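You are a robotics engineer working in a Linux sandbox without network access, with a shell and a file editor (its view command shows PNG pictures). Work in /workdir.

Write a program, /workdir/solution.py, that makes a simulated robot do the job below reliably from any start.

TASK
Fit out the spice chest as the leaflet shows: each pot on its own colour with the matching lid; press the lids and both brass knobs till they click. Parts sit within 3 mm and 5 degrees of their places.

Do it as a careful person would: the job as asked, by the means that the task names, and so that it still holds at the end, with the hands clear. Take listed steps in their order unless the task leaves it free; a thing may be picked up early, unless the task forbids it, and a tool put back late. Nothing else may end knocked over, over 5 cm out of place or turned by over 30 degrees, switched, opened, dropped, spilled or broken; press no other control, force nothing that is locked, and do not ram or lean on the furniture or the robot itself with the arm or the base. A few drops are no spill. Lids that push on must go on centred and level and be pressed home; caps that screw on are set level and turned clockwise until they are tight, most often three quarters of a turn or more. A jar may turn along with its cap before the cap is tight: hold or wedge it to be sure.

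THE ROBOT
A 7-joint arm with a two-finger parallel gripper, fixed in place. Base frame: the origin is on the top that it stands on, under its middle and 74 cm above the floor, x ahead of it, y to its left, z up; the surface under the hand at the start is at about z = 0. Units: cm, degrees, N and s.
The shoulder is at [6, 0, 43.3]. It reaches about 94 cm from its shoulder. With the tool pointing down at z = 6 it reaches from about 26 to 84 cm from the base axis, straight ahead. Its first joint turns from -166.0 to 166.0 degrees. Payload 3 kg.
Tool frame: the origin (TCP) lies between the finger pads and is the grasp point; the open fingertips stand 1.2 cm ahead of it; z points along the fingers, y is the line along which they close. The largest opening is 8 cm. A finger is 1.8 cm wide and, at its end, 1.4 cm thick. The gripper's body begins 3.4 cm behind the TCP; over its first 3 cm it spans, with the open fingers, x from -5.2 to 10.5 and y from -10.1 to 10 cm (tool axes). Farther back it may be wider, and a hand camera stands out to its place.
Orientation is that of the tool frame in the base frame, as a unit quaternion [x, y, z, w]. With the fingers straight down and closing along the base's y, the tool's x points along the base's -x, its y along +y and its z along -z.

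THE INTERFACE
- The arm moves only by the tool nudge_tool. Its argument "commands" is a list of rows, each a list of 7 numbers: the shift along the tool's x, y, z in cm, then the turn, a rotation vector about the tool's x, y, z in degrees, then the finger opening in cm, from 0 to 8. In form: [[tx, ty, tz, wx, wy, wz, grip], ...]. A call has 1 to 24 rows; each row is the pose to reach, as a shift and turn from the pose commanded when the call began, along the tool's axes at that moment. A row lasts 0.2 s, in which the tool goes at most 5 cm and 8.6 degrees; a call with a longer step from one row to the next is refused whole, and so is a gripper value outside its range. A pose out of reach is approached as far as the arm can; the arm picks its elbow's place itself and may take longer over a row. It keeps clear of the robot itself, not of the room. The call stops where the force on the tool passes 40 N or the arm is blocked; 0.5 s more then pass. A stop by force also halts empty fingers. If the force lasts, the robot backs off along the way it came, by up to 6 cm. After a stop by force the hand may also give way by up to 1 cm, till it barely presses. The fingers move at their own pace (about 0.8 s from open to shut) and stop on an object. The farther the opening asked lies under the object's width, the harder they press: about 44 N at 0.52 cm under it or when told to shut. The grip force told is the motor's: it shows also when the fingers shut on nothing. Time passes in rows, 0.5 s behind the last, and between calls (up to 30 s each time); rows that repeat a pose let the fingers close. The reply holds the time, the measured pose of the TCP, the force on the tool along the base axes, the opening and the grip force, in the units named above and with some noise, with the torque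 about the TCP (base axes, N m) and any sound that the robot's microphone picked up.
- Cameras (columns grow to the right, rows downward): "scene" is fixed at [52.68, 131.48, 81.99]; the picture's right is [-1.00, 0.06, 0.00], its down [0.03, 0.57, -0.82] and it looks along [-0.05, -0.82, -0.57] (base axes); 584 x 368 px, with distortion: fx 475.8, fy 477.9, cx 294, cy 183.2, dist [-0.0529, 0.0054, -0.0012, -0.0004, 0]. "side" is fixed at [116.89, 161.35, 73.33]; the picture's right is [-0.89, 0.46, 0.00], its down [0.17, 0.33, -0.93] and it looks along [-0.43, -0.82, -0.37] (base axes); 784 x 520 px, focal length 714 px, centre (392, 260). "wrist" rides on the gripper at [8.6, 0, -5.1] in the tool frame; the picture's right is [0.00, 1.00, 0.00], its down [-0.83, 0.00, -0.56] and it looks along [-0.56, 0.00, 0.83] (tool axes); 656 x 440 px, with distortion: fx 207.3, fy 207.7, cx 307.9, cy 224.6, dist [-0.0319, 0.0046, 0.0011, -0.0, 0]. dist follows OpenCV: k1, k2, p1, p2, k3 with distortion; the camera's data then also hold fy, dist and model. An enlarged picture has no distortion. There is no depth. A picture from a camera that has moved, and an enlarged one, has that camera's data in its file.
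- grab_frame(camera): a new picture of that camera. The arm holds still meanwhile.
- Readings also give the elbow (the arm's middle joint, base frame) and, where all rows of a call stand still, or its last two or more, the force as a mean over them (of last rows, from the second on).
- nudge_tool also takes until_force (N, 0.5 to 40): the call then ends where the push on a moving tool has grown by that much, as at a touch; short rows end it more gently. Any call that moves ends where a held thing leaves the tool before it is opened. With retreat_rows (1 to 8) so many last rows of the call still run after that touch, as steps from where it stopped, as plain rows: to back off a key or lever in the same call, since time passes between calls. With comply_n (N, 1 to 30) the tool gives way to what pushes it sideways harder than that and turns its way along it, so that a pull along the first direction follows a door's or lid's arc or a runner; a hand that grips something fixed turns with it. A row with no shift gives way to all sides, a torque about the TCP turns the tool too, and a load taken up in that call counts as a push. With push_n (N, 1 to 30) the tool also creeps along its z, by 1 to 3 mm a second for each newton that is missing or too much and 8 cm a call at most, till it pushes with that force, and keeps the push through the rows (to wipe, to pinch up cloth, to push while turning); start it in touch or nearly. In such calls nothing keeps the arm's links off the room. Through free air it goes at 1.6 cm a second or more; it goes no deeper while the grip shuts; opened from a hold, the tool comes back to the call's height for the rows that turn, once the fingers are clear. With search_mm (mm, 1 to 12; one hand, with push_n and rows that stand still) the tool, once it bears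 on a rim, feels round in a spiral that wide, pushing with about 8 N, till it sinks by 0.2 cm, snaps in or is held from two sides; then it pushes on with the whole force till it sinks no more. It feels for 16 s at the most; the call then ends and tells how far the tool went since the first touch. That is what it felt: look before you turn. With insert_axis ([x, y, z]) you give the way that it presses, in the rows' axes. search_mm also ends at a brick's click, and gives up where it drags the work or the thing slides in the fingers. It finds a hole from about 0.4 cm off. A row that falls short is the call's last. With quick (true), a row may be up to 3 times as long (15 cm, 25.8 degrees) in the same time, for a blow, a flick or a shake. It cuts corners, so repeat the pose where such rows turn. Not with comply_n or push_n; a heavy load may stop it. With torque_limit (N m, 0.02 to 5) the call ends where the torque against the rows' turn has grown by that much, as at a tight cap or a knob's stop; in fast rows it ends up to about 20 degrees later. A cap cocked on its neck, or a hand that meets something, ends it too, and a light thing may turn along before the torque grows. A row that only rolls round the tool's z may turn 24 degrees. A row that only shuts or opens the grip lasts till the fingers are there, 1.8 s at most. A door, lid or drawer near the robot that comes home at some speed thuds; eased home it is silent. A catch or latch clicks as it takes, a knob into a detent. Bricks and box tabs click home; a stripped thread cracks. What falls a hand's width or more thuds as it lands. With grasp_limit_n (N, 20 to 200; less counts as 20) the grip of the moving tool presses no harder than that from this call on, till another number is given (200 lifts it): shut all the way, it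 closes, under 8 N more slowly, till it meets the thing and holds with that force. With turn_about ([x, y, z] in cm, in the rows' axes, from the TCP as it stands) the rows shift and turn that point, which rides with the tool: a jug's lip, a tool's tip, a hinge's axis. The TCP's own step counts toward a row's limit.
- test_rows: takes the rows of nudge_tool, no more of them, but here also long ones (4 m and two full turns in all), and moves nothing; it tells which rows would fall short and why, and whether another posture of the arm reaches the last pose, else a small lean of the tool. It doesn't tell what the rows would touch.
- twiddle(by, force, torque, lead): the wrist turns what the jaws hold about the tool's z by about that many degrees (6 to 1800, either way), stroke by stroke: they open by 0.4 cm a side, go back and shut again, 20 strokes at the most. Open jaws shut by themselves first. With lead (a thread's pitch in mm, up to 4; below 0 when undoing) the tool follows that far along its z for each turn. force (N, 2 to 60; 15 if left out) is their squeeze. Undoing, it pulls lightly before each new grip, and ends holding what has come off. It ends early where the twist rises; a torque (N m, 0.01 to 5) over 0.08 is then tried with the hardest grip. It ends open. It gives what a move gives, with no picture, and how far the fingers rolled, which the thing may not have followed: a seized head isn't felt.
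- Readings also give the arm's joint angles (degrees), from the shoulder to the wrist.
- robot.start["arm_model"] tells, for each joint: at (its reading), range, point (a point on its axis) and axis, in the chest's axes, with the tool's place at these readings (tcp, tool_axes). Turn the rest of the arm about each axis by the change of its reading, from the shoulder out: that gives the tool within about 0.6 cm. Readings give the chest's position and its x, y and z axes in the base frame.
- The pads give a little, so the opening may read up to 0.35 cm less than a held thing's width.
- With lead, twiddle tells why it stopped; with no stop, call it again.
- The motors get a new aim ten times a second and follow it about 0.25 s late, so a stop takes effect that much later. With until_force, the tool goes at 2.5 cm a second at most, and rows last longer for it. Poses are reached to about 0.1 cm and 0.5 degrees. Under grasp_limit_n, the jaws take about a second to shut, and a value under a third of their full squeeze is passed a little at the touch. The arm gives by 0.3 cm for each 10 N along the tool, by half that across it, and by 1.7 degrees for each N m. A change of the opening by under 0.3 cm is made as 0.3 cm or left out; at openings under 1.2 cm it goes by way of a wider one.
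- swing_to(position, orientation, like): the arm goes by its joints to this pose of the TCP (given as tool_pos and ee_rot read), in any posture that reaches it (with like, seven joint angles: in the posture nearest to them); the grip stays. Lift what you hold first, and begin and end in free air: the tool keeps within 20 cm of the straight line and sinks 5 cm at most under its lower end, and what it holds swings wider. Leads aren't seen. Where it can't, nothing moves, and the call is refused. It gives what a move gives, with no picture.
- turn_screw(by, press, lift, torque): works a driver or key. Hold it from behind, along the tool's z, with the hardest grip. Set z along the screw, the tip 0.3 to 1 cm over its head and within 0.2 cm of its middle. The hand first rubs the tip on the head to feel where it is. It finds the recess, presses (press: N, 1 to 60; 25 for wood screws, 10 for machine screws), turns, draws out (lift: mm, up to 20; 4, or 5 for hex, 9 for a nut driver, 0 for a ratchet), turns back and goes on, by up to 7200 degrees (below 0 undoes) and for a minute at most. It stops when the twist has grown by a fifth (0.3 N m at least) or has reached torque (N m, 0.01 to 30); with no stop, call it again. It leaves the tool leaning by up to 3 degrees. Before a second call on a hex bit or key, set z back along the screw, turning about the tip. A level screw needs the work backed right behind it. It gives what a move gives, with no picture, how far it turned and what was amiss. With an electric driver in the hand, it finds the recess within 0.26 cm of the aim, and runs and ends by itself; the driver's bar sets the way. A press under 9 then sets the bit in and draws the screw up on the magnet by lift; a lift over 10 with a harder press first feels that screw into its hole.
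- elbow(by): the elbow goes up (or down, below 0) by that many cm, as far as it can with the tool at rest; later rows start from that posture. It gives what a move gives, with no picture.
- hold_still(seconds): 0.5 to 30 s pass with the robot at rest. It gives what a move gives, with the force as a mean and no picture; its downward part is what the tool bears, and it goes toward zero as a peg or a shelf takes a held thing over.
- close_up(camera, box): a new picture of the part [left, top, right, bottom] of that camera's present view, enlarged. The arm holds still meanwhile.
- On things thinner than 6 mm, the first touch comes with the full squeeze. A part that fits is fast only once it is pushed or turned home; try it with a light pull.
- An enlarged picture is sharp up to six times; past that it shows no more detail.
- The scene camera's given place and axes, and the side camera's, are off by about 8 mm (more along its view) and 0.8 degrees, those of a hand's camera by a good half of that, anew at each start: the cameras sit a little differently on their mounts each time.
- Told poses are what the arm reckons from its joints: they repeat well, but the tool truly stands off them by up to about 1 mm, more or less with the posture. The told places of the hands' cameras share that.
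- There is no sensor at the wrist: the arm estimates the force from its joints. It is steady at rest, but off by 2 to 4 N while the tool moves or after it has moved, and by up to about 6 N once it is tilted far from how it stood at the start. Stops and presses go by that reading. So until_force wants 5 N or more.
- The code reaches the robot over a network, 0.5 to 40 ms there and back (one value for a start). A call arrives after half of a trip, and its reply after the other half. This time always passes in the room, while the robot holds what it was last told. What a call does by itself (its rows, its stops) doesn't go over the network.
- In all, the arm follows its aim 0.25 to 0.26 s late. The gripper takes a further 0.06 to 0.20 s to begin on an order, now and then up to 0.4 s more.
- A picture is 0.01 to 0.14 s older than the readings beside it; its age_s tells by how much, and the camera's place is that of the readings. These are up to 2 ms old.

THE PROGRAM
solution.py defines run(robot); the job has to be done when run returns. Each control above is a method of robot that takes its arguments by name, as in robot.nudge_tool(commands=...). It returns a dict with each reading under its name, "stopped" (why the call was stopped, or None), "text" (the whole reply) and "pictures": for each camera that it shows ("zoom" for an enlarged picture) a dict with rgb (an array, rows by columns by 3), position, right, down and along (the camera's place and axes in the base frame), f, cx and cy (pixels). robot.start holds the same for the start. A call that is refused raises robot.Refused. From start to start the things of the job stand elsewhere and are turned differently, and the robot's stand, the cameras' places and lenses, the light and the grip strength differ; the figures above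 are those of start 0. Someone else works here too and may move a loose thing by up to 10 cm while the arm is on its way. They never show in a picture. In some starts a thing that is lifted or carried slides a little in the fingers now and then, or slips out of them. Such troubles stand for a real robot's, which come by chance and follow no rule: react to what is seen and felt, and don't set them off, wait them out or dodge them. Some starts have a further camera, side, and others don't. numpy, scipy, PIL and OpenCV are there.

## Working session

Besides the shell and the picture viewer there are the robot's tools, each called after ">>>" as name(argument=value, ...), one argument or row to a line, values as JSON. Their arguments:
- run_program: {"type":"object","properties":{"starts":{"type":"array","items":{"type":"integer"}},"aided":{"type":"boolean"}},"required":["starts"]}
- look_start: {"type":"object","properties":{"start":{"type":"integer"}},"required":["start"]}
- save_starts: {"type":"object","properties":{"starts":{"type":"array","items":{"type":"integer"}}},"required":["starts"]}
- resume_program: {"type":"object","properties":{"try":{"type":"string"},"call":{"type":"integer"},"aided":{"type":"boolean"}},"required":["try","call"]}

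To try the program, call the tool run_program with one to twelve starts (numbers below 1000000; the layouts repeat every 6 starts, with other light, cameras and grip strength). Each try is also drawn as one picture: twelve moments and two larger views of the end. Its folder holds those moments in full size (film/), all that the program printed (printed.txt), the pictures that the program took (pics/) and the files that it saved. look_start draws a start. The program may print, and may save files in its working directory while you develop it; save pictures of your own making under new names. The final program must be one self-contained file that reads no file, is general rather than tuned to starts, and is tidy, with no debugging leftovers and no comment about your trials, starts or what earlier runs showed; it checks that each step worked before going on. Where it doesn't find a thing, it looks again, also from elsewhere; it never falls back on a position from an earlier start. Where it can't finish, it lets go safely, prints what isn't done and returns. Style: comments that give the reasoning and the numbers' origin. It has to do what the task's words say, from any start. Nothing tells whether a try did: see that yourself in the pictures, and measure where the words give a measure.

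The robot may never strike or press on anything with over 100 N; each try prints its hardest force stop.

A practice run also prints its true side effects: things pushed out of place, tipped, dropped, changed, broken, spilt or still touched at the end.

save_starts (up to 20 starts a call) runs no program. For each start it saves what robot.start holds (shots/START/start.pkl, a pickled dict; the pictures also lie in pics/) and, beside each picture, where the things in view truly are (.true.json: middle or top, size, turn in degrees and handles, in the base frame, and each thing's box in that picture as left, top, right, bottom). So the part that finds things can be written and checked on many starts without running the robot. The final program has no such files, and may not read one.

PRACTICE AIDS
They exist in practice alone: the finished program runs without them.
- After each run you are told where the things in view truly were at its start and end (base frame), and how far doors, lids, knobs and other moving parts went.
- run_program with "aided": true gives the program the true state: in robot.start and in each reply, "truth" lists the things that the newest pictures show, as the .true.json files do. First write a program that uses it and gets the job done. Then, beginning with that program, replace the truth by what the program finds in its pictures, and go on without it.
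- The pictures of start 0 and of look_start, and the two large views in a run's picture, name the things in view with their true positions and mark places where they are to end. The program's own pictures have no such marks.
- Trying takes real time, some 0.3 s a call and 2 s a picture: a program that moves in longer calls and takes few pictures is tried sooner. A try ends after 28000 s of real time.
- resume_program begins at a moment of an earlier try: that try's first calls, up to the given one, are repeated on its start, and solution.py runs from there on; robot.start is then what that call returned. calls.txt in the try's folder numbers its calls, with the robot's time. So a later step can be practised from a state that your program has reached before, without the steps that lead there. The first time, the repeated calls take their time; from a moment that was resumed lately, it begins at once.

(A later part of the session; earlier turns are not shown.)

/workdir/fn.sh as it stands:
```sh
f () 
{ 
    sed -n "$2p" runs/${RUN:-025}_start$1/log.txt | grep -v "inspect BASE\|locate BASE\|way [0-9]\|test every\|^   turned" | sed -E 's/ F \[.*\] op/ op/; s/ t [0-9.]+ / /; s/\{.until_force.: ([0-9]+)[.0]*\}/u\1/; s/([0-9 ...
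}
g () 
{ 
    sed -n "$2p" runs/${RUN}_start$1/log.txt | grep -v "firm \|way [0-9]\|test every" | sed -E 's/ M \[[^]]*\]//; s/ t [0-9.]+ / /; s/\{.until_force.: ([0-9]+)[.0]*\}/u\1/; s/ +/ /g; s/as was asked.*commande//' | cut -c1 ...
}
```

```bash
cd /workdir && cat src/e_job.py
```

```text
# ---------------------------------------------------------------------------------- handling

class Handling(NamedTuple):
    """How a kind of part is taken and put in."""
    opening: float      # of the fingers round it
    tips: float         # the fingertips' height over the part's foot
    ledges: tuple       # the heights over its seat at which it can catch on something
    tight: float        # the height over its seat below which it has to be pushed
    slack: float        # how exactly it has to be lined up
    leans: tuple        # the hand's leans that may be used


LEANS = (0, -3, -10, 10, -20, 20, -28, 28, 35, 42, 48, 54)
HANDLING = {
    LONG: Handling(2.0, 1.8, (2.2,), 0.45, 0.04, (0,)),
    SHORT: Handling(2.0, 1.8, (3.2, 2.2, 1.6), 0.45, 0.04, (0,)),
    POT: Handling(6.0, 3.6, (3.2,), 0.45, 0.07, LEANS),
    LID: Handling(3.0, 1.05, (0.6,), 0.45, 0.05, LEANS),
    COVER: Handling(3.8, 5.7, (4.3, 1.8), 0.45, 0.08, (0, 10, -10)),
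    KNOB: Handling(3.2, 0.75, (PIN_HEIGHT,), 0.9, 0.05, LEANS),
}


class Pinch(NamedTuple):
    """A place at which a part can be taken when it has fallen, or the usual grasp can't be had."""
    z: float            # of the pads' middle on the part
    width: float
    x: float = 0.0
    roll: float = 0.0   # of the pads' line about the part's x
    risk: float = 0.0   # a cost for a hold in which it may turn or slip
    above: float = 0.0  # by how much the hand stays higher than that


# A pot at the very end of the arm's reach is taken short of its middle, and a knob in one of the
# rack's grooves by what stands out of it.
PINCHES = {POT: [Pinch(z, 4.8) for z in (0.5, 1.8, 3.2, 4.5)] + [Pinch(2.5, 5.0, roll=90, risk=6)]
           + [Pinch(4.5, 4.8, x * side, risk=60 * x) for x in (1.0, 1.5, 2.0) for side in SIDES],
           KNOB: [Pinch(1.2, 1.8), Pinch(0.87, 1.75, roll=90)]
           + [Pinch(0.87, 1.8, roll=roll, risk=15 * above, above=above) for above in (1.1, 1.3, 1.5) for roll in (0, 90)],
           LID: [Pinch(0.75, 4.9), Pinch(1.9, 1.6)], COVER: [Pinch(6.6, 2.2)],
           LONG: [Pinch(z, 0.5, x) for x in spaced(-9, 9, 1.5) for z in (0.1, 0.9, 2.3, 3.1)]
           + [Pinch(1.6, 3.2, x, 90 + askew, abs(askew) / 4)
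              for x in spaced(-9, 9, 1.5) for askew in spaced(-26, 26, 13)]}
PINCHES[SHORT] = [pinch for pinch in PINCHES[LONG] if abs(pinch.x) < SHORT.radius]
# How a part may be let go on its way back to upright: pitch, roll and a cost for what is then left to do.
# From the small angles it tips upright by itself. A divider that lies flat has to be stood on end first.
RESTS = {POT: [(0, 0, 0), (15, 0, 3), (25, 0, 8), (90, 0, 40), (115, 0, 45), (180, 0, 90)],
         LID: [(0, 0, 0), (20, 0, 1), (40, 0, 2), (55, 0, 4), (66, 0, 10), (146, 0, 80), (180, 0, 120)],
         LONG: [(0, 0, 0), (90, 0, 40), (-90, 0, 40), (0, 90, 80), (0, -90, 80)], COVER: [(0, 0, 0)]}
RESTS[SHORT], RESTS[KNOB] = RESTS[LONG], RESTS[POT]

NUDGES = [(0, 0), (2, 0), (-2, 0), (0, 2), (0, -2), (3, 3), (-3, -3), (3, -3), (-3, 3), (6, 0), (-6, 0)]
AWKWARD = 8.0           # a saving in cost that is worth setting a thing down and taking it anew
TOUCH = 9.0             # the force reading is off by up to 6 N
STAND_OFF = 7.0         # from this far back the hand camera has the grasp point in mid picture
BACK = frame((0, 0, -STAND_OFF))


class Plan(NamedTuple):
    """A way of carrying a thing."""
    cost: float = np.inf
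    grasp: np.ndarray = None        # the tool's pose on the thing
    hold: np.ndarray = None         # the thing's pose in the tool once the fingers have closed
    opening: float = 0.0
    watched: bool = True            # whether the camera can tell how it sits in the fingers
    seat: np.ndarray = None


def cheapest(plans):
    return min(plans, key=lambda plan: plan.cost, default=Plan())


def turns(shape, step=15):
    """The turns after which a shape looks the same."""
    return [upright(0, 0, 0, turn) for turn in range(0, 360, shape.period or step)]


def off_table(tool, opening):
    """The tool's pose, raised as far as needed to keep the fingertips just off the table."""
    tips = apply(tool, [(0.9 * x, (opening / 2 + 1.4) * y, 1.2) for x in SIDES for y in SIDES])
    return raised(tool, max(0, 0.16 - tips[:, 2].min()))


def is_handy(tool):
    """Whether the hand leans by 72 degrees at most, and by 45 at most where it rolls or dips the camera's side."""
    return tool[2, 2] < -0.3 and tool[2, 0] > -0.71 and abs(tool[2, 1]) < 0.71


def fits_between(thing, tool, opening, width):
    """Whether the open hand is clear of a thing, and both pads bear on it once they have closed to its width."""
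    pads = ([(x, s * (width / 2 - 0.3), z) for x in (-0.7, 0, 0.7) for z in spaced(-0.4, 1.1, 0.3)] for s in SIDES)
    return (all(thing.distance(apply(tool, pad)).min() < 0 for pad in pads)
            and thing.distance(apply(tool, hand_shape(round(opening, 1)).skin)).min() > 0.25)


class Planner:
    """Chooses how to take a thing and how to turn it, so that the hand has room at both ends of the way."""

    def __init__(self, scene):
        self.scene, self.arm = scene, scene.arm
        self.failed = []                      # tool poses at which the hand couldn't get round a thing

    def crowding(self, thing, tool, opening):
        """How hemmed in the hand is by other things; infinite where it is too near one. The table is known best."""
        skin = hand_shape(round(opening, 1)).skin
        points, margins = apply(tool, skin), np.where(skin[:, 2] > -3.3, 0.15, 0.45)      # the fingers', the body's
        gaps = np.array([2 * points[:, 2]] + [other.distance(points) for other in self.scene.known(thing, *thing.riders)
                                              if apart(other.pose, tool) < other.shape.radius + 16])
        return ((margins / gaps).max(axis=1) ** 2).sum() if gaps.min() > 0.15 else np.inf

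    def effort(self, thing, tool, opening):
        """The cost of working on a thing with the hand there, and of drawing back from it."""
        crowding = self.crowding(thing, tool, opening)
        if np.isinf(crowding) or np.isinf(self.crowding(thing, tool @ BACK, opening)):
            return np.inf
        failures = sum(norm((tool @ BACK - other @ BACK)[:, 3]) < 0.3 for other in self.failed)
        eye = (tool @ self.scene.camera.mount)[:3, 3]
        blind = any(other.shape.hides(other.pose, [tool[:3, 3]], eye, 0) for other in self.scene.known(thing)
                    if apart(other.pose, tool) < other.shape.radius + 9)
        return 4 * crowding + 10 * (blind + failures) + max(self.arm.strain(tool), self.arm.strain(tool @ BACK))

    def aimed(self, thing, plan, seats):
        """The plan, ending at the best of these seats."""
        costs = [self.effort(thing, off_table(seat @ inverse(plan.hold), plan.opening), plan.opening) for seat in seats]
        return cheapest(plan._replace(cost=plan.cost + cost, seat=seat) for cost, seat in zip(costs, seats))

    def grasps(self, thing, lean, cost):
        """The ways of taking an upright thing with that lean."""
        how = HANDLING[thing.shape]
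        sin, cos = np.sin(np.radians(lean)), np.cos(np.radians(lean))
        # The pads' middle (0.3 past the TCP) lies on the part's axis, their lowest corner at `tips`.
        tool, rolls = hand_pose((0.3 * sin, 0, how.tips + 1.2 * cos + 0.9 * abs(sin)), 0, lean), (0,)
        if thing.shape in DIVIDERS:
            # With its end just past the camera, a divider shows exactly where that end is. Next
            # to the leaflet the hand rolls away, and the divider leans over in its rack.
            tool[0, 3] = self.scene.camera.mount[0, 3] + 0.5 - thing.shape.radius
            rolls = (0, -4, 4, -7, 7, -10, 10)
        for turn in turns(thing.shape):
            for roll in rolls:
                grasp = frame(turn=(roll, 0, 0)) @ turn @ tool
                effort = self.effort(thing, thing.pose @ grasp, how.opening)
                yield Plan(cost + abs(roll) / 4 + effort, grasp, inverse(turn @ tool), how.opening)

    def can_grasp(self, thing):
        plans = (plan for lean in HANDLING[thing.shape].leans for plan in self.grasps(thing, lean, 0))
        return tilt_of(thing.pose) < 4 and any(np.isfinite(plan.cost) for plan in plans)

    def carry(self, thing, seat):
        """The best plan that brings an upright thing to a seat."""
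        plan, seats = Plan(), [seat @ turn for turn in turns(thing.shape)]
        for lean in HANDLING[thing.shape].leans:
            cost = max(lean / 12, -lean / 5)               # leaning back, the camera sees things too flatly
            taking = cheapest(self.grasps(thing, lean, cost) if cost + 0.5 < plan.cost else ())
            if taking.cost < plan.cost:
                plan = cheapest([plan, self.aimed(thing, taking, seats)])
        return plan

    def stop_over(self, thing, seat):
        """A free spot on which to take a thing anew, if no grasp suits both its place and its seat."""
        direct = self.carry(thing, seat).cost
        for spot in self.scene.free_spots(thing) if direct > AWKWARD else ():
            legs = self.carry(thing, spot), self.carry(Thing(thing.shape, spot), seat)
            if max(leg.cost for leg in legs) + AWKWARD < direct and self.scene.has_room(thing, spot, 2):
                return spot
        return None

    def put_aside(self, thing):
        """The best plan that brings an upright thing to a free spot elsewhere."""
        return cheapest(self.carry(thing, spot) for spot in self.scene.free_spots(thing)
                        if apart(spot, thing.pose) > 8 and self.scene.has_room(thing, spot, 2))

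    def pinches(self, thing):
        """The ways of taking a thing that lies any way up."""
        shape = thing.shape
        for (z, width, x, roll, risk, above), spin in product(PINCHES[shape], range(0, 180, shape.period or 15)):
            pads = raised(thing.pose @ upright(0, 0, 0, spin) @ frame((x, 0, z), (roll, 0, 0)), above)
            opening = width + 1.3
            for side, angle in product((0, 180), range(0, 360, 6)) if not (spin and roll) else ():
                tool = off_table(pads @ upright(0, 0, 0, side) @ frame(turn=(0, angle, 0)) @ frame(-0.3 * UP), opening)
                if is_handy(tool) and fits_between(thing, tool, opening, width):
                    # Held off its middle, a thing may turn in the fingers; a rolled hand is awkward.
                    cost = risk + np.hypot(x / 2, z - shape.height / 2) + 10 * abs(tool[2, 1])
                    yield Plan(cost, inverse(thing.pose) @ tool, inverse(tool) @ thing.pose, opening, False)

    def parkings(self, thing, rest):
        """Seats on the bare table for a thing that is tipped as at this pose."""
        scene, shape = self.scene, thing.shape
        rest = frame((*-shape.middle(rest)[:2], -shape.lowest(rest))) @ rest
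        seats = [spot @ upright(0, 0, 0, yaw) @ rest for spot in scene.free_spots(thing) for yaw in range(0, 360, 30)]
        seats = [seat for seat in seats if scene.has_room(thing, seat, 2)]
        if tilt_of(rest) <= 80:
            return seats
        # Should it roll or topple, that is along its y axis, and there has to be table.
        seats = [seat for seat in seats if scene.inland(apply(seat, [(0, -10, 0), (0, 10, 0)])).min() > -3] or seats
        # What is left lying will be taken anew from the side of its top, so the hand needs room there.
        tools = [hand_pose(shape.middle(seat) + 1.5 * UP, heading(seat[:, 2]), 52) for seat in seats]
        return [seat for seat, tool in zip(seats, tools) if self.effort(thing, tool, 6) < AWKWARD] or seats

    def turn_up(self, thing):
        """The best plan that turns a fallen thing upright, or as far that way as the hand can lean."""
        @lru_cache(maxsize=None)
        def effort(index):
            return self.effort(thing, thing.pose @ takings[index].grasp, takings[index].opening)

        takings, plan = sorted(self.pinches(thing), key=lambda taking: taking.cost), Plan()
        for pitch, roll, left in RESTS[thing.shape]:
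            rest = thing.shape.lying(pitch, roll)
            seats = self.parkings(thing, rest) if left < plan.cost else ()
            for index, taking in enumerate(takings):
                cost = left + taking.cost
                if cost + 1 < plan.cost and is_handy(rest @ taking.grasp) and cost + effort(index) + 1 < plan.cost:
                    plan = cheapest([plan, self.aimed(thing, taking._replace(cost=cost + effort(index)), seats)])
        return plan


class Hand:
    """Takes things, carries them and puts them down, watching what it holds."""

    def __init__(self, scene, planner):
        self.scene, self.planner, self.arm = scene, planner, scene.arm
        self.load = self.plan = None
        self.hold = self.firm = None          # the load's pose in the tool: as last seen, and since it last slid

    def holds(self):
        return self.load is not None and self.arm.opening > 0.25      # half the thinnest part

    def feel_hold(self):
        if self.load and not self.holds():
            raise Trouble("it slipped out of the fingers")

    def travel(self, goal):
        carried, clear = [], CLEAR
        if self.load:
            self.load.shift_to(self.arm.pose @ self.hold)
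            carried = [self.load, *self.load.riders]
            clear += 0 if self.plan.watched else 3         # it may hang otherwise than planned
        if not self.scene.travel(goal, carried, clear):
            self.feel_hold()
            self.planner.failed.append(goal @ inverse(BACK))
            raise Trouble("the way isn't clear")

    def close_in(self, thing, goal):
        """Goes from the stand-off to the grasp. Comes back if it is stopped, or the thing isn't between the fingers."""
        arm, thought = self.arm, thing.pose
        if not arm.can_reach(goal):
            self.planner.failed += 5 * [goal]      # unlike a stop, this is no matter of chance
            return False
        arm.move(goal @ frame((0, 0, -3.5)), goal, pace=0.5, until_force=12)
        if is_near(arm.pose, goal) and self.scene.locate(thing, NEARLY_STANDING) and is_near(thought, thing.pose):
            return True
        arm.move(goal @ BACK)
        self.planner.failed.append(goal)
        return False

    def reach_for(self, thing, make_plan):
        """Brings the open fingers round a thing, and returns the plan by which it did."""
        scene, tilt = self.scene, tilt_of(thing.pose)
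        for _ in range(4):
            plan = make_plan()
            if np.isinf(plan.cost):
                raise Cramped("there is no room for the hand")
            log('PLAN', thing.name, P(thing.pose), '%.1f' % plan.cost, P(plan.seat), P(plan.seat @ inverse(plan.hold)), P(thing.pose @ plan.grasp))
            self.arm.set_grip(plan.opening)
            self.travel(thing.pose @ plan.grasp @ BACK)
            # Someone may have moved it, or its neighbours, since it was last seen.
            thought = thing.pose
            scene.review(scene.camera.look())
            if not scene.missing() and not scene.locate(thing):
                scene.lose(thing)
            if scene.missing() or abs(tilt_of(thing.pose) - tilt) > 8:
                raise Trouble("things aren't as they were last seen")
            if is_near(thought, thing.pose) and self.close_in(thing, off_table(thing.pose @ plan.grasp, plan.opening)):
                return plan
        raise Trouble("the fingers can't get round it")

    def take(self, thing, make_plan):
        arm = self.arm
        self.plan = self.reach_for(thing, make_plan)
        self.load, self.hold, self.firm = thing, self.plan.hold, self.plan.hold
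        self.scene.lift(thing)
        arm.set_grip(0)
        if not self.holds():
            self.planner.failed.append(arm.aim)
        self.see_hold()
        if thing.shape in DIVIDERS:            # still standing, it shows what later looks are compared with
            self.firm = self.hold
        # Low things may stand under the stand's plate, so they leave the way the hand came.
        arm.move(arm.aim @ BACK if thing.middle[2] < 1.4 else raised(arm.aim, STAND_OFF), pace=1.5)
        self.check_hold()

    def see_hold(self):
        """Looks how the load sits in the fingers, and tells whether it has slid."""
        thing, tool, camera = self.load, self.arm.pose, self.scene.camera
        self.feel_hold()
        thing.shift_to(tool @ self.firm)
        if not self.plan.watched:
            return False
        if thing.shape in DIVIDERS:
            pose, slid = fit_held_divider(camera.look, thing.shape, thing.pose, camera.eye)
        else:
            pose, slid = fit_held(camera.look(thing.skin), thing.shape, thing.pose, self.scene.before(thing))
            self.firm = inverse(tool) @ pose if slid else self.firm
        thing.shift_to(pose)
        self.hold = inverse(tool) @ pose
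        log('HOLD', offset(np.eye(4), self.hold @ inverse(self.plan.hold)), P(pose))
        return slid

    def check_hold(self):
        """Makes sure that the load can still be put in. How a divider has slid can't be told exactly."""
        thing, plan = self.load, self.plan
        if self.see_hold() and (thing.shape in DIVIDERS
                                or np.isinf(self.planner.effort(thing, plan.seat @ inverse(self.hold), plan.opening))):
            raise Trouble("it has slid in the fingers")

    def bring_over(self, anchor):
        """Carries the load to above its seat, and looks where the base is, and the pot or pin if one takes it."""
        scene = self.scene
        over = raised(self.plan.seat, HANDLING[self.load.shape].ledges[0]) @ inverse(self.hold)
        self.travel(over @ BACK)
        self.check_hold()
        if not scene.locate(scene.base, NEARLY_LEVEL):
            raise Trouble("the base isn't where it was")
        if anchor in scene.pins:
            # Brass on brass may not show; then it goes by the chest.
            if not scene.locate(anchor) and not scene.locate(scene.cover):
                raise Trouble("the chest isn't where it was")
        elif anchor:
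            scene.confirm(anchor)
        self.arm.move(raised(over, self.arm.aim[2, 3] - over[2, 3]))

    def line_up(self, seat, height):
        """Brings the load, as it is seen in the fingers, upright to that height over its seat."""
        thing = self.load
        seat = nearest(thing.shape, seat, thing.pose)
        foot = thing.shape.skin[thing.shape.skin[:, 2] < 0.1]
        for _ in range(4):
            self.arm.settle(raised(seat, height) @ inverse(self.hold))
            self.check_hold()
            miss = norm((apply(seat, foot) - apply(thing.pose, foot))[:, :2], axis=1).max()
            log('MISS %.3f' % miss, offset(thing.pose, seat))
            if miss < HANDLING[thing.shape].slack and tilt_of(thing.pose) < 1.5:
                break

    def height_over(self, seat):
        """How far the load's highest-standing part still is from its seat."""
        return (self.load.skin[:, 2] - self.load.shape.skin[:, 2]).max() - seat[2, 3]

    def feel_down(self, depth, last_stretch=0.7):
        """Goes down by that much, or till it touches."""
        arm, goal = self.arm, raised(self.arm.aim, -depth)
        # A stop takes 0.3 s and a touch grows by 10 N a millimetre, so the last stretch goes slowly.
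        if depth < last_stretch + 0.2 or arm.move(raised(goal, last_stretch), pace=0.2, until_force=TOUCH):
            arm.move(goal, pace=0.07, until_force=TOUCH)

    def lower(self, seat, height):
        """Lowers the load to that height over the seat, and returns the height at which it stops."""
        self.feel_down(self.load.pose[2, 3] - seat[2, 3] - height)
        self.see_hold()
        log('LEDGE', '%.1f %.2f' % (height, self.height_over(seat) - height))
        return self.height_over(seat)

    def sink(self, seat):
        """Lowers the load past each ledge. Where it catches, it is lifted and offered again a little aside."""
        how = HANDLING[self.load.shape]
        ahead, self.arm.clicked = how.ledges, False
        for x, y in NUDGES:
            self.line_up(seat @ upright(x * how.slack, y * how.slack), ahead[0] + 0.3)
            passed = all(self.lower(seat, ledge - 0.4) < ledge - 0.15 for ledge in ahead)
            if self.arm.clicked or passed and self.lower(seat, -0.2) < how.tight:
                return
            ahead = [ledge for ledge in how.ledges if ledge < self.height_over(seat) + 0.3] or how.ledges[-1:]
            self.arm.move(raised(self.arm.aim, ahead[0] + 0.7 - self.height_over(seat)), pace=0.5)
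        raise Trouble("it won't go in")

    def push(self, *forces, pace=0.07):
        """Pushes down, harder each time, till there is a click. A push fit takes up to 25 N."""
        for force in forces:
            if not self.arm.clicked:
                # The arm gives by 0.3 cm for each 10 N, and eases off by itself after a stop.
                self.arm.move(raised(self.arm.aim, -0.5 - 0.03 * force), pace=pace, until_force=force)

    def press_home(self, thing):
        """Pushes on a thing's top with the closed fingertips, since a weak grip slides down a tight part."""
        tools = [thing.pose @ turn @ hand_pose(thing.shape.height * UP, 0, lean) @ frame(-1.2 * UP)
                 for lean in LEANS if abs(lean) <= 20 for turn in turns(thing.shape)]
        efforts = [self.planner.effort(thing, tool, 0) + (180 - tilt_of(tool)) / 2 for tool in tools]
        if np.isfinite(min(efforts)):
            tool = tools[np.argmin(efforts)]
            self.arm.set_grip(0)
            self.travel(tool @ BACK)
            self.arm.settle(raised(tool, 1.5))
            self.feel_down(1.5, last_stretch=1.5)
            self.push(16, 28, 36, pace=0.035)  # fingertips give less than a grip does
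            self.arm.move(tool @ BACK)

    def let_go(self):
        arm = self.arm
        if self.holds():
            if arm.force[2] > TOUCH:           # else the hand would spring down as the fingers open
                arm.move(raised(arm.aim, arm.force[2] / 150), pace=0.05)
            arm.set_grip(self.plan.opening)
        self.load = None
        arm.move(arm.aim @ BACK)

    def set_down(self):
        """Sets the load on the table at the plan's seat, by touch, so it doesn't matter how it hangs."""
        arm, thing, plan = self.arm, self.load, self.plan
        self.travel(raised(off_table(plan.seat @ inverse(plan.hold), plan.opening), STAND_OFF))
        height = STAND_OFF
        # The long divider stands on end only within 1.4 degrees of plumb, so that is trued up by eye.
        for height in (3, 1.5) if thing.shape in DIVIDERS and abs(plan.seat[2, 0]) > 0.9 else ():
            thing.shift_to(arm.pose @ self.hold)
            found = fit_tumbled(self.scene.camera.look(thing.skin), thing.shape, thing.pose, ())
            log('PLUMB', Q(thing.shape, found.pose), '%.2f' % found.score, offset(plan.seat, found.pose))
            if found.score > PLAIN and norm(offset(thing.pose, found.pose)[3:]) < 20:
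                self.hold = inverse(arm.pose) @ found.pose
            arm.settle(raised(plan.seat, height) @ inverse(self.hold))
        self.feel_down(height + 0.4, last_stretch=2.5)
        self.feel_hold()
        self.let_go()
        thing.shift_to(plan.seat)
        thing.fallen, thing.lead = True, 0.06
        if not self.scene.locate(thing):
            self.scene.lose(thing)

    def free(self):
        """After a trouble: rises, and sets down what it still holds."""
        arm, thing = self.arm, self.load
        if thing:
            thing.shift_to(arm.pose @ self.hold)
            arm.move(raised(arm.aim, STAND_OFF * (arm.pose[2, 3] < 20)), pace=1.0)
            if self.holds():
                seats = self.planner.parkings(thing, self.plan.seat)
                plan = self.planner.aimed(thing, self.plan._replace(cost=0), seats)
                if np.isinf(plan.cost):
                    raise Trouble("there is nowhere to set it down")
                self.plan = plan
                self.set_down()
            else:
                self.load, thing.fallen = None, True
                self.scene.lose(thing)
```

```bash
cd /workdir && cat src/d_scene.py
```

```text
# ------------------------------------------------------------------------------------- scene

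# The leaflet's order of the colours, with each one's red, green and blue against a mid grey.
COLOURS = {"brown": (0.85, 0.5, 0.35), "yellow": (1.6, 1.15, 0.2), "red": (1.4, 0.3, 0.25),
           "black": (0.35, 0.35, 0.35), "green": (0.4, 0.85, 0.35), "white": (1.7, 1.6, 1.5)}

# The range of a part's hues, from the dividers' wood. A sheen takes up to 0.5 off that wood's warmth;
# teak is less green by 0.11 or more, and brass is both warmer and greener.
HUES = {LONG: [(-0.5, -0.055), (0.2, 0.055)], KNOB: [(0, -0.03), (4, 1.5)]}
HUES[SHORT] = HUES[LONG]

FACES = {POT: ring(1.5, 3.0), LID: ring(1.6, 0.9)}      # where a pot's or lid's colour is read

# Where the survey looks from: bearing from the work, distance from the shoulder's axis, lean.
# Far out it keeps to the work's own bearing, since walls may stand to either side.
OUTLOOKS = [(0, 48, 22), (8, 73, 12), (-35, 38, 30), (-70, 38, 30), (25, 38, 30), (-4, 74, 8),
            (0, 36, 40), (20, 70, 15), (-45, 45, 15), (65, 38, 30)]
OUTLOOK_HEIGHT = 31                           # over the leaflet's top, which is at 27
CLEAR = 2.0                                   # the gap that a swinging hand keeps


def tint(rgb, grey=1.0):
    """Brightness and two measures of hue against a grey; a sheen shortens these, but keeps their direction."""
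    red, green, blue = np.log(np.divide(rgb, grey) + 0.1)
    hue = np.array([red - green, (red + green) / 2 - blue])
    return np.r_[np.max([red, green, blue]), hue / (norm(hue) + 0.25)]


def name_colours(tints, colours):
    """The best way to give each tint another of the colours."""
    costs = [[norm(seen - tint(COLOURS[colour])) ** 2 for colour in colours] for seen in tints]
    return [colours[column] for column in linear_sum_assignment(costs)[1]]


def read_tint(view, pose, face, grey, lightness=1.0):
    """The tint of a face against the grey round it, which takes out the light's strength and cast."""
    face, grey = (np.median(view.colours(apply(pose, edges[:, :3])), axis=0) for edges in (face, grey))
    return tint(face, (grey + 1) / lightness)


def sight_base(view, middle, span):
    """The pose that the base seems to have to a camera that may sit 2 cm off along its view."""
    found = best(fit(view, BASE, guess, FREE, 0.8)
                 for foot in (-1.8, -0.9, 0, 0.9, 1.8) for guess in guesses(view, BASE, middle, span, foot, 2))
    if found.score:
        found = fit(view, BASE, found.pose, FREE, 0.3)
    return found.pose if found.score > PLAIN and found.shown > 0.6 else None


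class Scene:
    """Where the things are, and the ways of finding that out."""

    def __init__(self, arm):
        self.arm, self.camera = arm, Camera(arm)
        self.stand, self.leaflet = Thing(STAND, np.eye(4)), Thing(LEAFLET, name="leaflet")
        self.base, self.cover, self.rack = Thing(BASE, name="base"), Thing(COVER, name="cover"), Thing(RACK)
        self.dividers = [Thing(LONG, name="long divider"), Thing(SHORT, name="first short divider"),
                         Thing(SHORT, name="second short divider")]
        self.pots = {colour: Thing(POT, name=f"{colour} pot") for colour in COLOURS}
        self.lids = {colour: Thing(LID, name=f"{colour} lid") for colour in COLOURS}
        self.knobs = [Thing(KNOB, name="first knob"), Thing(KNOB, name="second knob")]
        self.pins = [Thing(PIN, name="pin"), Thing(PIN, name="pin")]
        # Large things come first, so that their details aren't taken for small ones.
        self.parts = [self.cover, *self.dividers, *self.lids.values(), *self.pots.values(), *self.knobs]
        self.things = [self.stand, self.base, *self.pins, self.leaflet, *self.parts]
        self.fitted = self.base.riders = [*self.pins]
        self.bearing, self.spots = 0.0, {}
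        self.wall = self.table = None
        self.woods = []                       # the dividers' hues
        self.tints = {}                       # of the pots and lids that are found but not yet told apart

    def known(self, *but):
        return [thing for thing in self.things if thing.pose is not None and thing not in but]

    def missing(self):
        return [thing for thing in self.things if thing.pose is None]

    def before(self, thing):
        """The things that may hide some of this one from the camera."""
        points, eye = thing.skin[::3], self.camera.eye
        return [other for other in self.known(thing) if other.shape.hides(other.pose, points, eye, 1.2).any()]

    def lose(self, thing):
        thing.lost_at, thing.pose = thing.middle, None
        self.tints.pop(thing, None)
        if thing in self.fitted:
            self.fitted.remove(thing)

    def lift(self, thing):
        """Notes that a thing leaves its place."""
        thing.fallen = False
        if thing in self.fitted:
            self.fitted.remove(thing)

    def inland(self, points):
        """How far points lie within the outline of all that stood on the table, where there surely is table."""
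        return np.array([cv2.pointPolygonTest(self.table, point[:2].tolist(), True) for point in points])

    def free_spots(self, thing):
        """A few roomy spots of bare table, the best first."""
        points = self.base.middle * (1, 1, 0) + around(50, 2)
        points = points[self.inland(points) > 0]
        room = np.min([self.inland(points) + 12] + [other.distance(points) for other in self.known(thing)], axis=0)
        # A leaning hand takes up some 16 cm, and the arm is most at ease 45 cm from its shoulder.
        merit = np.minimum(room, 16) - ((norm(points - self.arm.shoulder, axis=1) - 45) / 8) ** 2
        spots = []
        for index in np.argsort(-merit):
            if merit[index] > merit.max() - 7 and all(apart(spot, frame(points[index])) > 7 for spot in spots):
                spots.append(frame(points[index]))
        return spots[:5]

    # Moving and looking about

    def travel(self, goal, carried=(), clear=CLEAR):
        """Swings the hand to a pose by the lowest way that keeps clear of everything. Tells whether it got there."""
        arm, things = self.arm, self.known(*carried)
        skin = np.vstack([arm.hand.shape.skin[::3], *(apply(inverse(arm.pose), thing.skin[::2]) for thing in carried)])
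        last, tops = arm.posture(goal), [thing.skin[:, 2].max() for thing in things]
        if last is None:
            raise Trouble("it is out of reach")

        def gaps(joints):
            points = apply(arm.forward(joints)[0], skin)
            lowest = points[:, 2].min()
            return np.array([lowest] + [thing.distance(points).min() if top + 1.5 * clear > lowest else 1.5 * clear
                                        for thing, top in zip(things, tops)])

        def over(pose, like, level, off_wall):
            """A posture above a pose; near the stand it lies farther out, where the arm is folded less tightly."""
            pose = raised(frame(-off_wall * self.wall.pose[:3, 1]) @ pose if self.wall else pose, level - pose[2, 3])
            outward = toward(heading(pose[:3, 3] - arm.shoulder))
            postures = (arm.posture(frame(out * outward) @ pose, like) for out in range(0, 20, 3))
            return next((joints for joints in postures if joints is not None and joints[3] < 158), None)

        arm.raise_elbow()
        # Where the way begins or ends close to something, it only must not come much closer.
        margins = np.minimum(clear, 0.7 * np.minimum(gaps(arm.joints), gaps(last)) - 0.1)
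        for off_wall, level in product((0, 6, 12), (0, *range(10, 40, 3))):
            ends = [(pose, like) for pose, like in ((arm.pose, arm.joints), (goal, last)) if pose[2, 3] < level]
            way = [arm.joints, *(over(*end, level, off_wall) for end in ends), last]
            if all(joints is not None for joints in way) and all(
                    (gaps(joints) > margins).all() for leg in zip(way, way[1:]) for joints in np.linspace(*leg, 25)):
                log('   way', level, off_wall)
                return all(arm.swing(arm.forward(joints)[0], joints) for joints in way[1:-1]) and arm.swing(goal, last)
        log('NOWAY', P(arm.pose), arm.joints, P(goal))
        return False

    def overlook(self, bearing, distance, lean):
        """Rises straight up, swings to an outlook and takes a picture there."""
        arm, bearing = self.arm, np.clip(bearing, -110, 110)       # the stand's post is at 138
        if arm.pose[2, 3] < OUTLOOK_HEIGHT - 1:
            arm.move(raised(arm.aim, OUTLOOK_HEIGHT - arm.aim[2, 3]))
        pose = hand_pose(arm.shoulder + distance * toward(bearing) + OUTLOOK_HEIGHT * UP, bearing, lean)
        for _ in range(10):
            if self.wall and self.wall.distance(apply(pose, arm.hand.shape.skin)).min() < 0:
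                pose = frame(-3 * toward(bearing)) @ pose
        self.travel(pose)
        return self.camera.look()

    def outlook_at(self, point, turn=0):
        """The outlook nearest to a point, or that many degrees round the shoulder from it."""
        away = (point - self.arm.shoulder)[:2]
        distance = np.clip(norm(away), 38, 73)
        return heading(away) + turn, distance, np.interp(distance, (38, 73), (30, 12))

    def outlooks(self):
        return [(self.bearing + turn, distance, lean) for turn, distance, lean in OUTLOOKS]

    def find_base(self):
        """A first sighting of the base; the search starts where the room's camera is aimed."""
        room = self.arm.robot.start["pictures"]["scene"]
        aim = room["position"] - room["along"] * room["position"][2] / room["along"][2]
        self.bearing = heading(aim - self.arm.shoulder)
        for outlook in self.outlooks():
            view = self.overlook(*outlook)
            pose = sight_base(view, view.eye, 28)
            if pose is not None:
                return view, pose
        raise Trouble("the base isn't to be seen")

    def calibrate(self):
        """Looks at the base from several sides. That shows how the camera sits, and the spots' colours."""
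        def add(view):
            pose = sight_base(view, self.base.middle, 3)
            if pose is not None:
                sightings.append((view, nearest(BASE, pose, self.base.pose)))
                self.base.pose = self.camera.calibrate(sightings)

        sightings = [self.find_base()]
        self.base.pose = self.camera.calibrate(sightings)
        middle = self.base.pose[:3, 3]
        self.bearing = heading(middle - self.arm.shoulder)
        for turn in (-18, 18):
            add(self.overlook(*self.outlook_at(middle, turn)))
        for turn, lean, height in ((0, 0, 16), (-80, 20, 19), (0, 34, 17), (80, 20, 19), (160, 10, 18)):
            self.arm.swing(hand_pose(middle + height * UP, self.bearing + turn, lean))
            add(self.camera.look(self.base.skin))
        if len(sightings) < 7:
            raise Trouble("the base isn't where it was")
        tints = [np.median([read_tint(view, pose, ring(1.3, FLOOR, *spot), ring(2.3, FLOOR, *spot), 1.2)
                            for view, pose in sightings], axis=0) for spot in SPOTS]
        self.spots = dict(zip(name_colours(tints, list(COLOURS)), SPOTS))
        for pin, side in zip(self.pins, SIDES):
            pin.pose = self.base.pose @ upright(side * PIN_X, 0, WALL_TOP + TAB)

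    # Finding things

    def has_room(self, thing, pose, gap, *but):
        """Whether a thing at that pose would keep this far from all others."""
        points = apply(pose, [*thing.shape.skin, *(solid.pose[:3, 3] for solid in thing.shape.solids)])
        return all(other.distance(points).min() > gap for other in self.known(thing, *thing.riders, *but)
                   if apart(pose, other.pose) < thing.shape.radius + other.shape.radius + 6)

    def enter(self, thing, pose, view):
        thing.pose, thing.lead = pose, 0.02
        if thing.shape in FACES:
            self.tints[thing] = read_tint(view, pose, FACES[thing.shape], ring(4.5, 0))
        if thing.shape in DIVIDERS and not thing.fallen:
            face = apply(pose, line((-6, 0, 2.4), (6, 0, 2.4))[:, :3])
            self.woods.append(np.median(hues(view.colours(face)), axis=0))
        if thing is self.leaflet:
            self.wall = Thing(WALL, pose)
            self.things.append(self.wall)

    def search(self, view, shape):
        """Finds missing things of one shape that stand in a picture; each is proved in an enlarged one."""
        foot, holders = (RACK_FLOOR, [self.rack]) if shape in DIVIDERS else (0, [])
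        reach, least_shown = (1.5, 0.4) if shape is LEAFLET else (0.5, 0.7)
        fits = [fit(view, shape, guess, STANDING, reach, self.known())
                for guess in guesses(view, shape, view.eye, 34, foot, 20, self.known())]
        for pose, score, shown in sorted(fits, key=lambda found: -found.score):
            thing = next((thing for thing in self.missing() if thing.shape is shape), None)
            if thing and score > 0.3 and shown > least_shown and self.has_room(thing, pose, -0.15, *holders):
                points = apply(pose, shape.skin)
                wary = thing.fallen or shape in DIVIDERS and thing.lost_at is not None
                close = self.look_for(shape, points) if wary else self.camera.look(points)
                found = fit(close, shape, pose, others=self.known())
                if found.score > PLAIN:
                    self.enter(thing, found.pose, close)

    def see_fallen(self, view, thing):
        """Fits a thing that may lie any way up. Parts look much alike when turned over, so earlier looks count too."""
        shape, others = thing.shape, self.before(thing)
        floor = RACK_FLOOR * (self.rack.distance([thing.middle * (1, 1, 0)])[0] < 0.5)
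        same = fit_tumbled(view, shape, thing.pose, others)
        if shape is KNOB and (across := fit_crosswise(view, same, floor, others)):
            same, thing.lead = fit_tumbled(view, shape, across.pose, others), 0.02
        turned = fit_tumbled(view, shape, shape.turned_over(same.pose), others)
        same = best([same, fit_tumbled(view, shape, shape.turned_over(turned.pose), others)])
        lead = notch_lead(view, shape, same.pose, others) if shape in DIVIDERS else same.score - turned.score
        lead += 0.7 * thing.lead + 0.01
        thing.lead, free = abs(lead), same if lead > 0 else turned
        free = free._replace(pose=shape.spun_level(free.pose))
        resting = fit_resting(view, shape, free.pose, floor, others)
        log('   same v%d %.2f turned %.2f lead %.2f' % (view.n, same.score, turned.score, lead), 'free', Q(shape, free.pose), 'rest', Q(shape, resting.pose), '%.2f' % resting.score)
        lowest = shape.lowest(free.pose)
        borne = lowest > -1 and (lowest < 0.4 and shape is not KNOB or not self.has_room(thing, free.pose, 1.2))
        alike = resting.score + FREEDOM > free.score or is_near(free.pose, resting.pose)
        return resting if not borne or alike and self.has_room(thing, resting.pose, -0.4) else free

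    def look_for(self, shape, points):
        """An enlarged picture in which the known things lend a lost one no edges."""
        view = self.camera.look(points)
        if shape in HUES:
            view.keep_to(*(np.median(self.woods, axis=0) + HUES[shape]))
        # Without all that is near the rack's ribs, too little would be left of a small part that lies on them.
        things = self.known() if shape is POT else self.known(self.rack)
        view.ignore([thing for thing in things if thing in self.dividers or shape not in DIVIDERS])
        return view

    def prove_fallen(self, shape, pose):
        """Fits a fallen shape anew in a picture of its own."""
        thing = Thing(shape, pose)
        found = discounted(self.see_fallen(self.look_for(shape, thing.skin), thing))
        log('FALLEN', Q(shape, found.pose), 's%.2f v%.2f' % found[1:])
        return found if self.has_room(thing, found.pose, -1.5) else best([])

    def search_fallen(self, shape, middle):
        """The best fit of a shape that lies any way up within 9 cm of a point, on the table or on other things."""
        spots = np.array([middle + shift + floor * UP for shift in around(6, 5.7) for floor in (0, 2.5, 5, 7.5)])
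        gaps = [spots[:, 2]] + [thing.distance(spots) for thing in self.known(self.stand, self.leaflet)]
        view = self.look_for(shape, middle + ring(6 + 0.7 * shape.radius, 3)[:, :3])
        found = best(discounted(fit(view, shape, pose, TUMBLED, 0.6, self.before(Thing(shape, pose))))
                     for pose in fallen_guesses(view, shape, spots[np.min(gaps, axis=0) < 2.4], 3.3))
        return self.prove_fallen(shape, found.pose) if found.score > 0.35 else found

    def recover(self, thing):
        """Looks for a thing round where it was lost, then everywhere. A find has to hold from a second outlook."""
        thing.fallen, middle = True, thing.lost_at * (1, 1, 0)
        for outlook in [self.outlook_at(middle, turn) for turn in (0, -20, 20)] + self.outlooks():
            view, found = self.overlook(*outlook), best([])
            self.review(view)
            for place in middle + around(30 if thing.shape.period else 120, 15):       # only round things roll far
                if found.score < SURE and norm((place - view.eye)[:2]) < 28 and view.shows(place[None])[0]:
                    found = best([found, self.search_fallen(thing.shape, place)])
            if found.score > FAINT:
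                self.overlook(*max((self.outlook_at(found.pose[:3, 3], turn) for turn in (-8, 8)),
                                   key=lambda other: abs(other[0] - outlook[0])))
                found = self.prove_fallen(thing.shape, found.pose)
            if found.score > PLAIN:
                self.enter(thing, found.pose, self.camera.look(apply(found.pose, thing.shape.skin)))
                return

    def tell_apart(self, kind):
        """Pots and lids are entered as they come; comparing them all tells best which is which."""
        colours = [colour for colour, thing in kind.items() if thing.pose is None or thing in self.tints]
        found = [(self.tints.pop(thing), thing.pose, thing.fallen) for thing in kind.values() if thing in self.tints]
        for colour in colours:
            kind[colour].pose = None
        for colour, (_, pose, fallen) in zip(name_colours([row[0] for row in found], colours) if found else (), found):
            kind[colour].pose, kind[colour].fallen = pose, fallen

    def survey(self):
        """Looks for all that is missing, from one outlook after another."""
        if self.missing() and self.rack in self.things:
            self.follow_rack()
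        for thing in self.missing():
            if thing.fallen:
                self.recover(thing)
        for outlook in 2 * self.outlooks():
            if self.missing():
                view = self.overlook(*outlook)
                self.review(view)
                for shape in dict.fromkeys(thing.shape for thing in self.missing()):
                    self.search(view, shape)
        for thing in self.missing():
            if thing.lost_at is not None and not thing.fallen:     # it may have been knocked over
                self.recover(thing)
        self.tell_apart(self.pots)
        self.tell_apart(self.lids)
        if self.missing():
            raise Missing(f"the {self.missing()[0].name} isn't to be seen")
        if self.table is None:
            middle = np.mean([divider.middle for divider in self.dividers], axis=0)
            self.rack.pose = upright(*middle[:2], 0, yaw_of(self.dividers[0].pose))
            self.things.append(self.rack)
            points = np.vstack([(0, 0, 0)] + [thing.skin for thing in self.known(self.stand, self.wall)])
            self.table = cv2.convexHull(points[:, :2].astype(np.float32))

    # Keeping track

    def locate(self, thing, give=None):
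        """Corrects a thing's pose from a new picture. False if that ought to show it there, but doesn't."""
        view = self.camera.look(thing.skin)
        if thing.fallen and not give:
            found = self.see_fallen(view, thing)
        else:
            reach = 0.8 * min(1, thing.shape.radius)       # else a thin thing's one side may pass for its other
            found = best_fit(view, thing.shape, thing.pose, give or STANDING, reach, self.before(thing))
        if is_there(thing.shape, found):
            thing.shift_to(found.pose)
        return is_there(thing.shape, found) or found.shown <= HIDDEN

    def review(self, view):
        """Strikes out the loose parts that a picture ought to show but doesn't."""
        for thing in self.known(*self.fitted):
            if thing in self.parts and apart(thing.pose, view.camera) < 30:
                found = fit(view, thing.shape, thing.pose, others=self.before(thing))
                if found.shown > 0.8 and not is_there(thing.shape, found) and not self.locate(thing):
                    self.lose(thing)

    def follow_rack(self):
        """Looks where the rack is. It is loose, so a divider that tips on its way out can drag it along."""
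        rack = self.rack
        self.overlook(*self.outlook_at(rack.middle))
        view = self.camera.look(apply(rack.pose, ring(10, 0)[:, :3]))
        found = best(fit(view, RACK, guess, others=self.before(rack))
                     for guess in [rack.pose, *guesses(view, RACK, rack.middle, 11, 0, 8)])
        log('RACK v%d' % view.n, P(found.pose), '%.2f' % found.score, offset(rack.pose, nearest(RACK, found.pose, rack.pose)))
        if found.score > FAINT:
            rack.pose = found.pose

    def confirm(self, thing):
        """Makes sure that a thing stands level in the chest, and notes exactly where."""
        if not self.locate(thing):
            thing.fallen = True
            self.lose(thing)
            raise Trouble(f"the {thing.name} doesn't sit in its place")

    def inspect(self):
        """Looks from above where the chest stands now, and whether its pots and lids still sit in it."""
        top = self.cover if self.cover in self.fitted else self.base
        view = self.overlook(*self.outlook_at(top.middle))
        found = best(fit(view, top.shape, guess, reach=0.8)
                     for guess in [top.pose, *guesses(view, top.shape, top.middle, 14, top.pose[2, 3], 3)])
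        self.base.shift_to(nearest(top.shape, found.pose, top.pose) @ inverse(top.pose) @ self.base.pose)
        if not self.locate(top):
            raise Trouble("the chest isn't where it was")
        closed = [pot for lid in self.lids.values() for pot in lid.riders]
        in_view = [thing for thing in self.fitted if thing.shape in FACES and thing not in closed and top is self.base]
        for thing in in_view:
            self.confirm(thing)
```

```bash
cd /workdir && export RUN=041; . ./fn.sh; n=$(grep -n "^TROUBLE first knob" runs/041_start64/log.txt | head -1 | cut -d: -f1); g 64 $((n-28)),$((n+3)) 170
```

```text
 #1382 nudge 3 (48.64 20.15 17.87 y44.5 l-0.3) F [1.7, -1.5, -0.4] op 3.81 0.0 
 fit v773 locate COVER (48.63 20.18 4.22 y44.72 t0.0) s0.82 v0.87 d [-0.07 -0. -0. 0. -0. -0.07]
SEATED cover [-0.07 -0. -0. 0. -0. -0.07]
PLAN first knob (15.19 6.04 -0.00 y-0.00 t0.0) 16.6 (52.68 -0.55 0.00 y15.00 t0.0) (52.89 -0.43 2.18 y30.0 l54.0) (15.43 6.11 2.18 y15.0 l54.0)
 #1384 nudge 1 (48.67 20.15 17.85 y44.5 l-0.3) F [1.6, -1.5, -0.4] op 3.22 0.0 
 #1385 swing 0 (23.52 8.91 15.99 y14.7 l54.0) F [2.1, -0.1, -2.1] op 3.22 0.0 [ 23 15 -1 155 7 64 1] 
 #1386 swing 0 (20.86 7.55 6.29 y14.7 l54.2) F [1.3, -0.3, 0.3] op 3.22 0.0 [ 22 34 0 153 8 47 -1] 
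 fit v775 locate KNOB (15.23 6.02 0.00 y-0.00 t0.0) s0.82 v1.00 d [ 0.04 -0.02 0. -0. -0. -0. ]
 #1389 test would fall short: row 1 (row 1: the arm would meet the robot's body; short by 0.4 cm and 0.0 degrees; no clear posture reaches the last pose from here
PLAN first knob (15.23 6.02 0.00 y-0.00 t0.0) 66.0 (52.68 -0.55 0.00 y15.00 t0.0) (52.89 -0.43 2.18 y30.0 l54.0) (15.46 6.08 2.18 y15.0 l54.0)
 #1390 nudge 1 (20.89 7.57 6.29 y14.8 l54.1) F [1.1, -0.5, -0.1] op 3.22 0.0 
 #1391 swing 0 (20.89 7.57 6.29 y14.8 l54.1) F [1.1, -0.5, 0.0] op 3.22 0.0 [ 22 34 0 153 8 47 -1] 
 fit v777 locate KNOB (15.25 6.01 0.00 y-0.00 t0.0) s0.82 v1.00 d [ 0.02 -0.02 0. -0. -0. -0. ]
 #1394 test would fall short: row 1 (row 1: the arm would meet the robot's body; short by 0.4 cm and 0.0 degrees; no clear posture reaches the last pose from here
PLAN first knob (15.25 6.01 0.00 y-0.00 t0.0) 115.7 (52.68 -0.55 0.00 y15.00 t0.0) (52.89 -0.43 2.18 y30.0 l54.0) (15.48 6.07 2.18 y15.0 l54.0)
 #1395 nudge 1 (20.89 7.57 6.29 y14.8 l54.1) F [1.1, -0.4, 0.0] op 3.22 0.0 
 #1396 swing 0 (20.99 7.52 6.29 y14.7 l54.1) F [0.0, -0.2, -0.4] op 3.22 0.2 [ 22 34 0 152 8 47 -1] 
 fit v779 locate KNOB (15.22 6.01 0.00 y-0.00 t0.0) s0.83 v1.00 d [-0.03 0. 0. 0. -0. 0. ]
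 #1399 test would fall short: row 1 (row 1: the arm would meet the robot's body; short by 0.4 cm and 0.0 degrees; no clear posture reaches the last pose from here
PLAN first knob (15.22 6.01 0.00 y-0.00 t0.0) 166.2 (52.68 -0.55 0.00 y15.00 t0.0) (52.89 -0.43 2.18 y30.0 l54.0) (15.45 6.07 2.18 y15.0 l54.0)
 #1400 nudge 1 (20.99 7.52 6.29 y14.8 l54.1) F [0.0, -0.2, -0.5] op 3.22 0.0 
 #1401 swing 0 (20.99 7.52 6.29 y14.8 l54.1) F [0.0, -0.2, -0.5] op 3.22 0.0 [ 22 34 0 152 8 47 -1] 
 fit v781 locate KNOB (15.22 6.02 0.00 y-0.00 t0.0) s0.84 v1.00 d [ 0. 0.01 0. 0. -0. -0. ]
 #1404 test would fall short: row 1 (row 1: the arm would meet the robot's body; short by 0.4 cm and 0.0 degrees; no clear posture reaches the last pose from here
TROUBLE first knob the fingers can't get round it (20.99 7.52 6.29 y14.8 l54.1) 3.22
 #1405 nudge 9 (20.89 7.50 31.00 y14.9 l53.9) F [3.5, -2.3, -1.8] op 3.22 0.0 
 #1406 swing 0 (48.65 20.22 30.96 y25.1 l25.6) F [-1.5, -2.2, 1.4] op 3.22 0.0 [ 23 11 3 121 0 74 0] 
```

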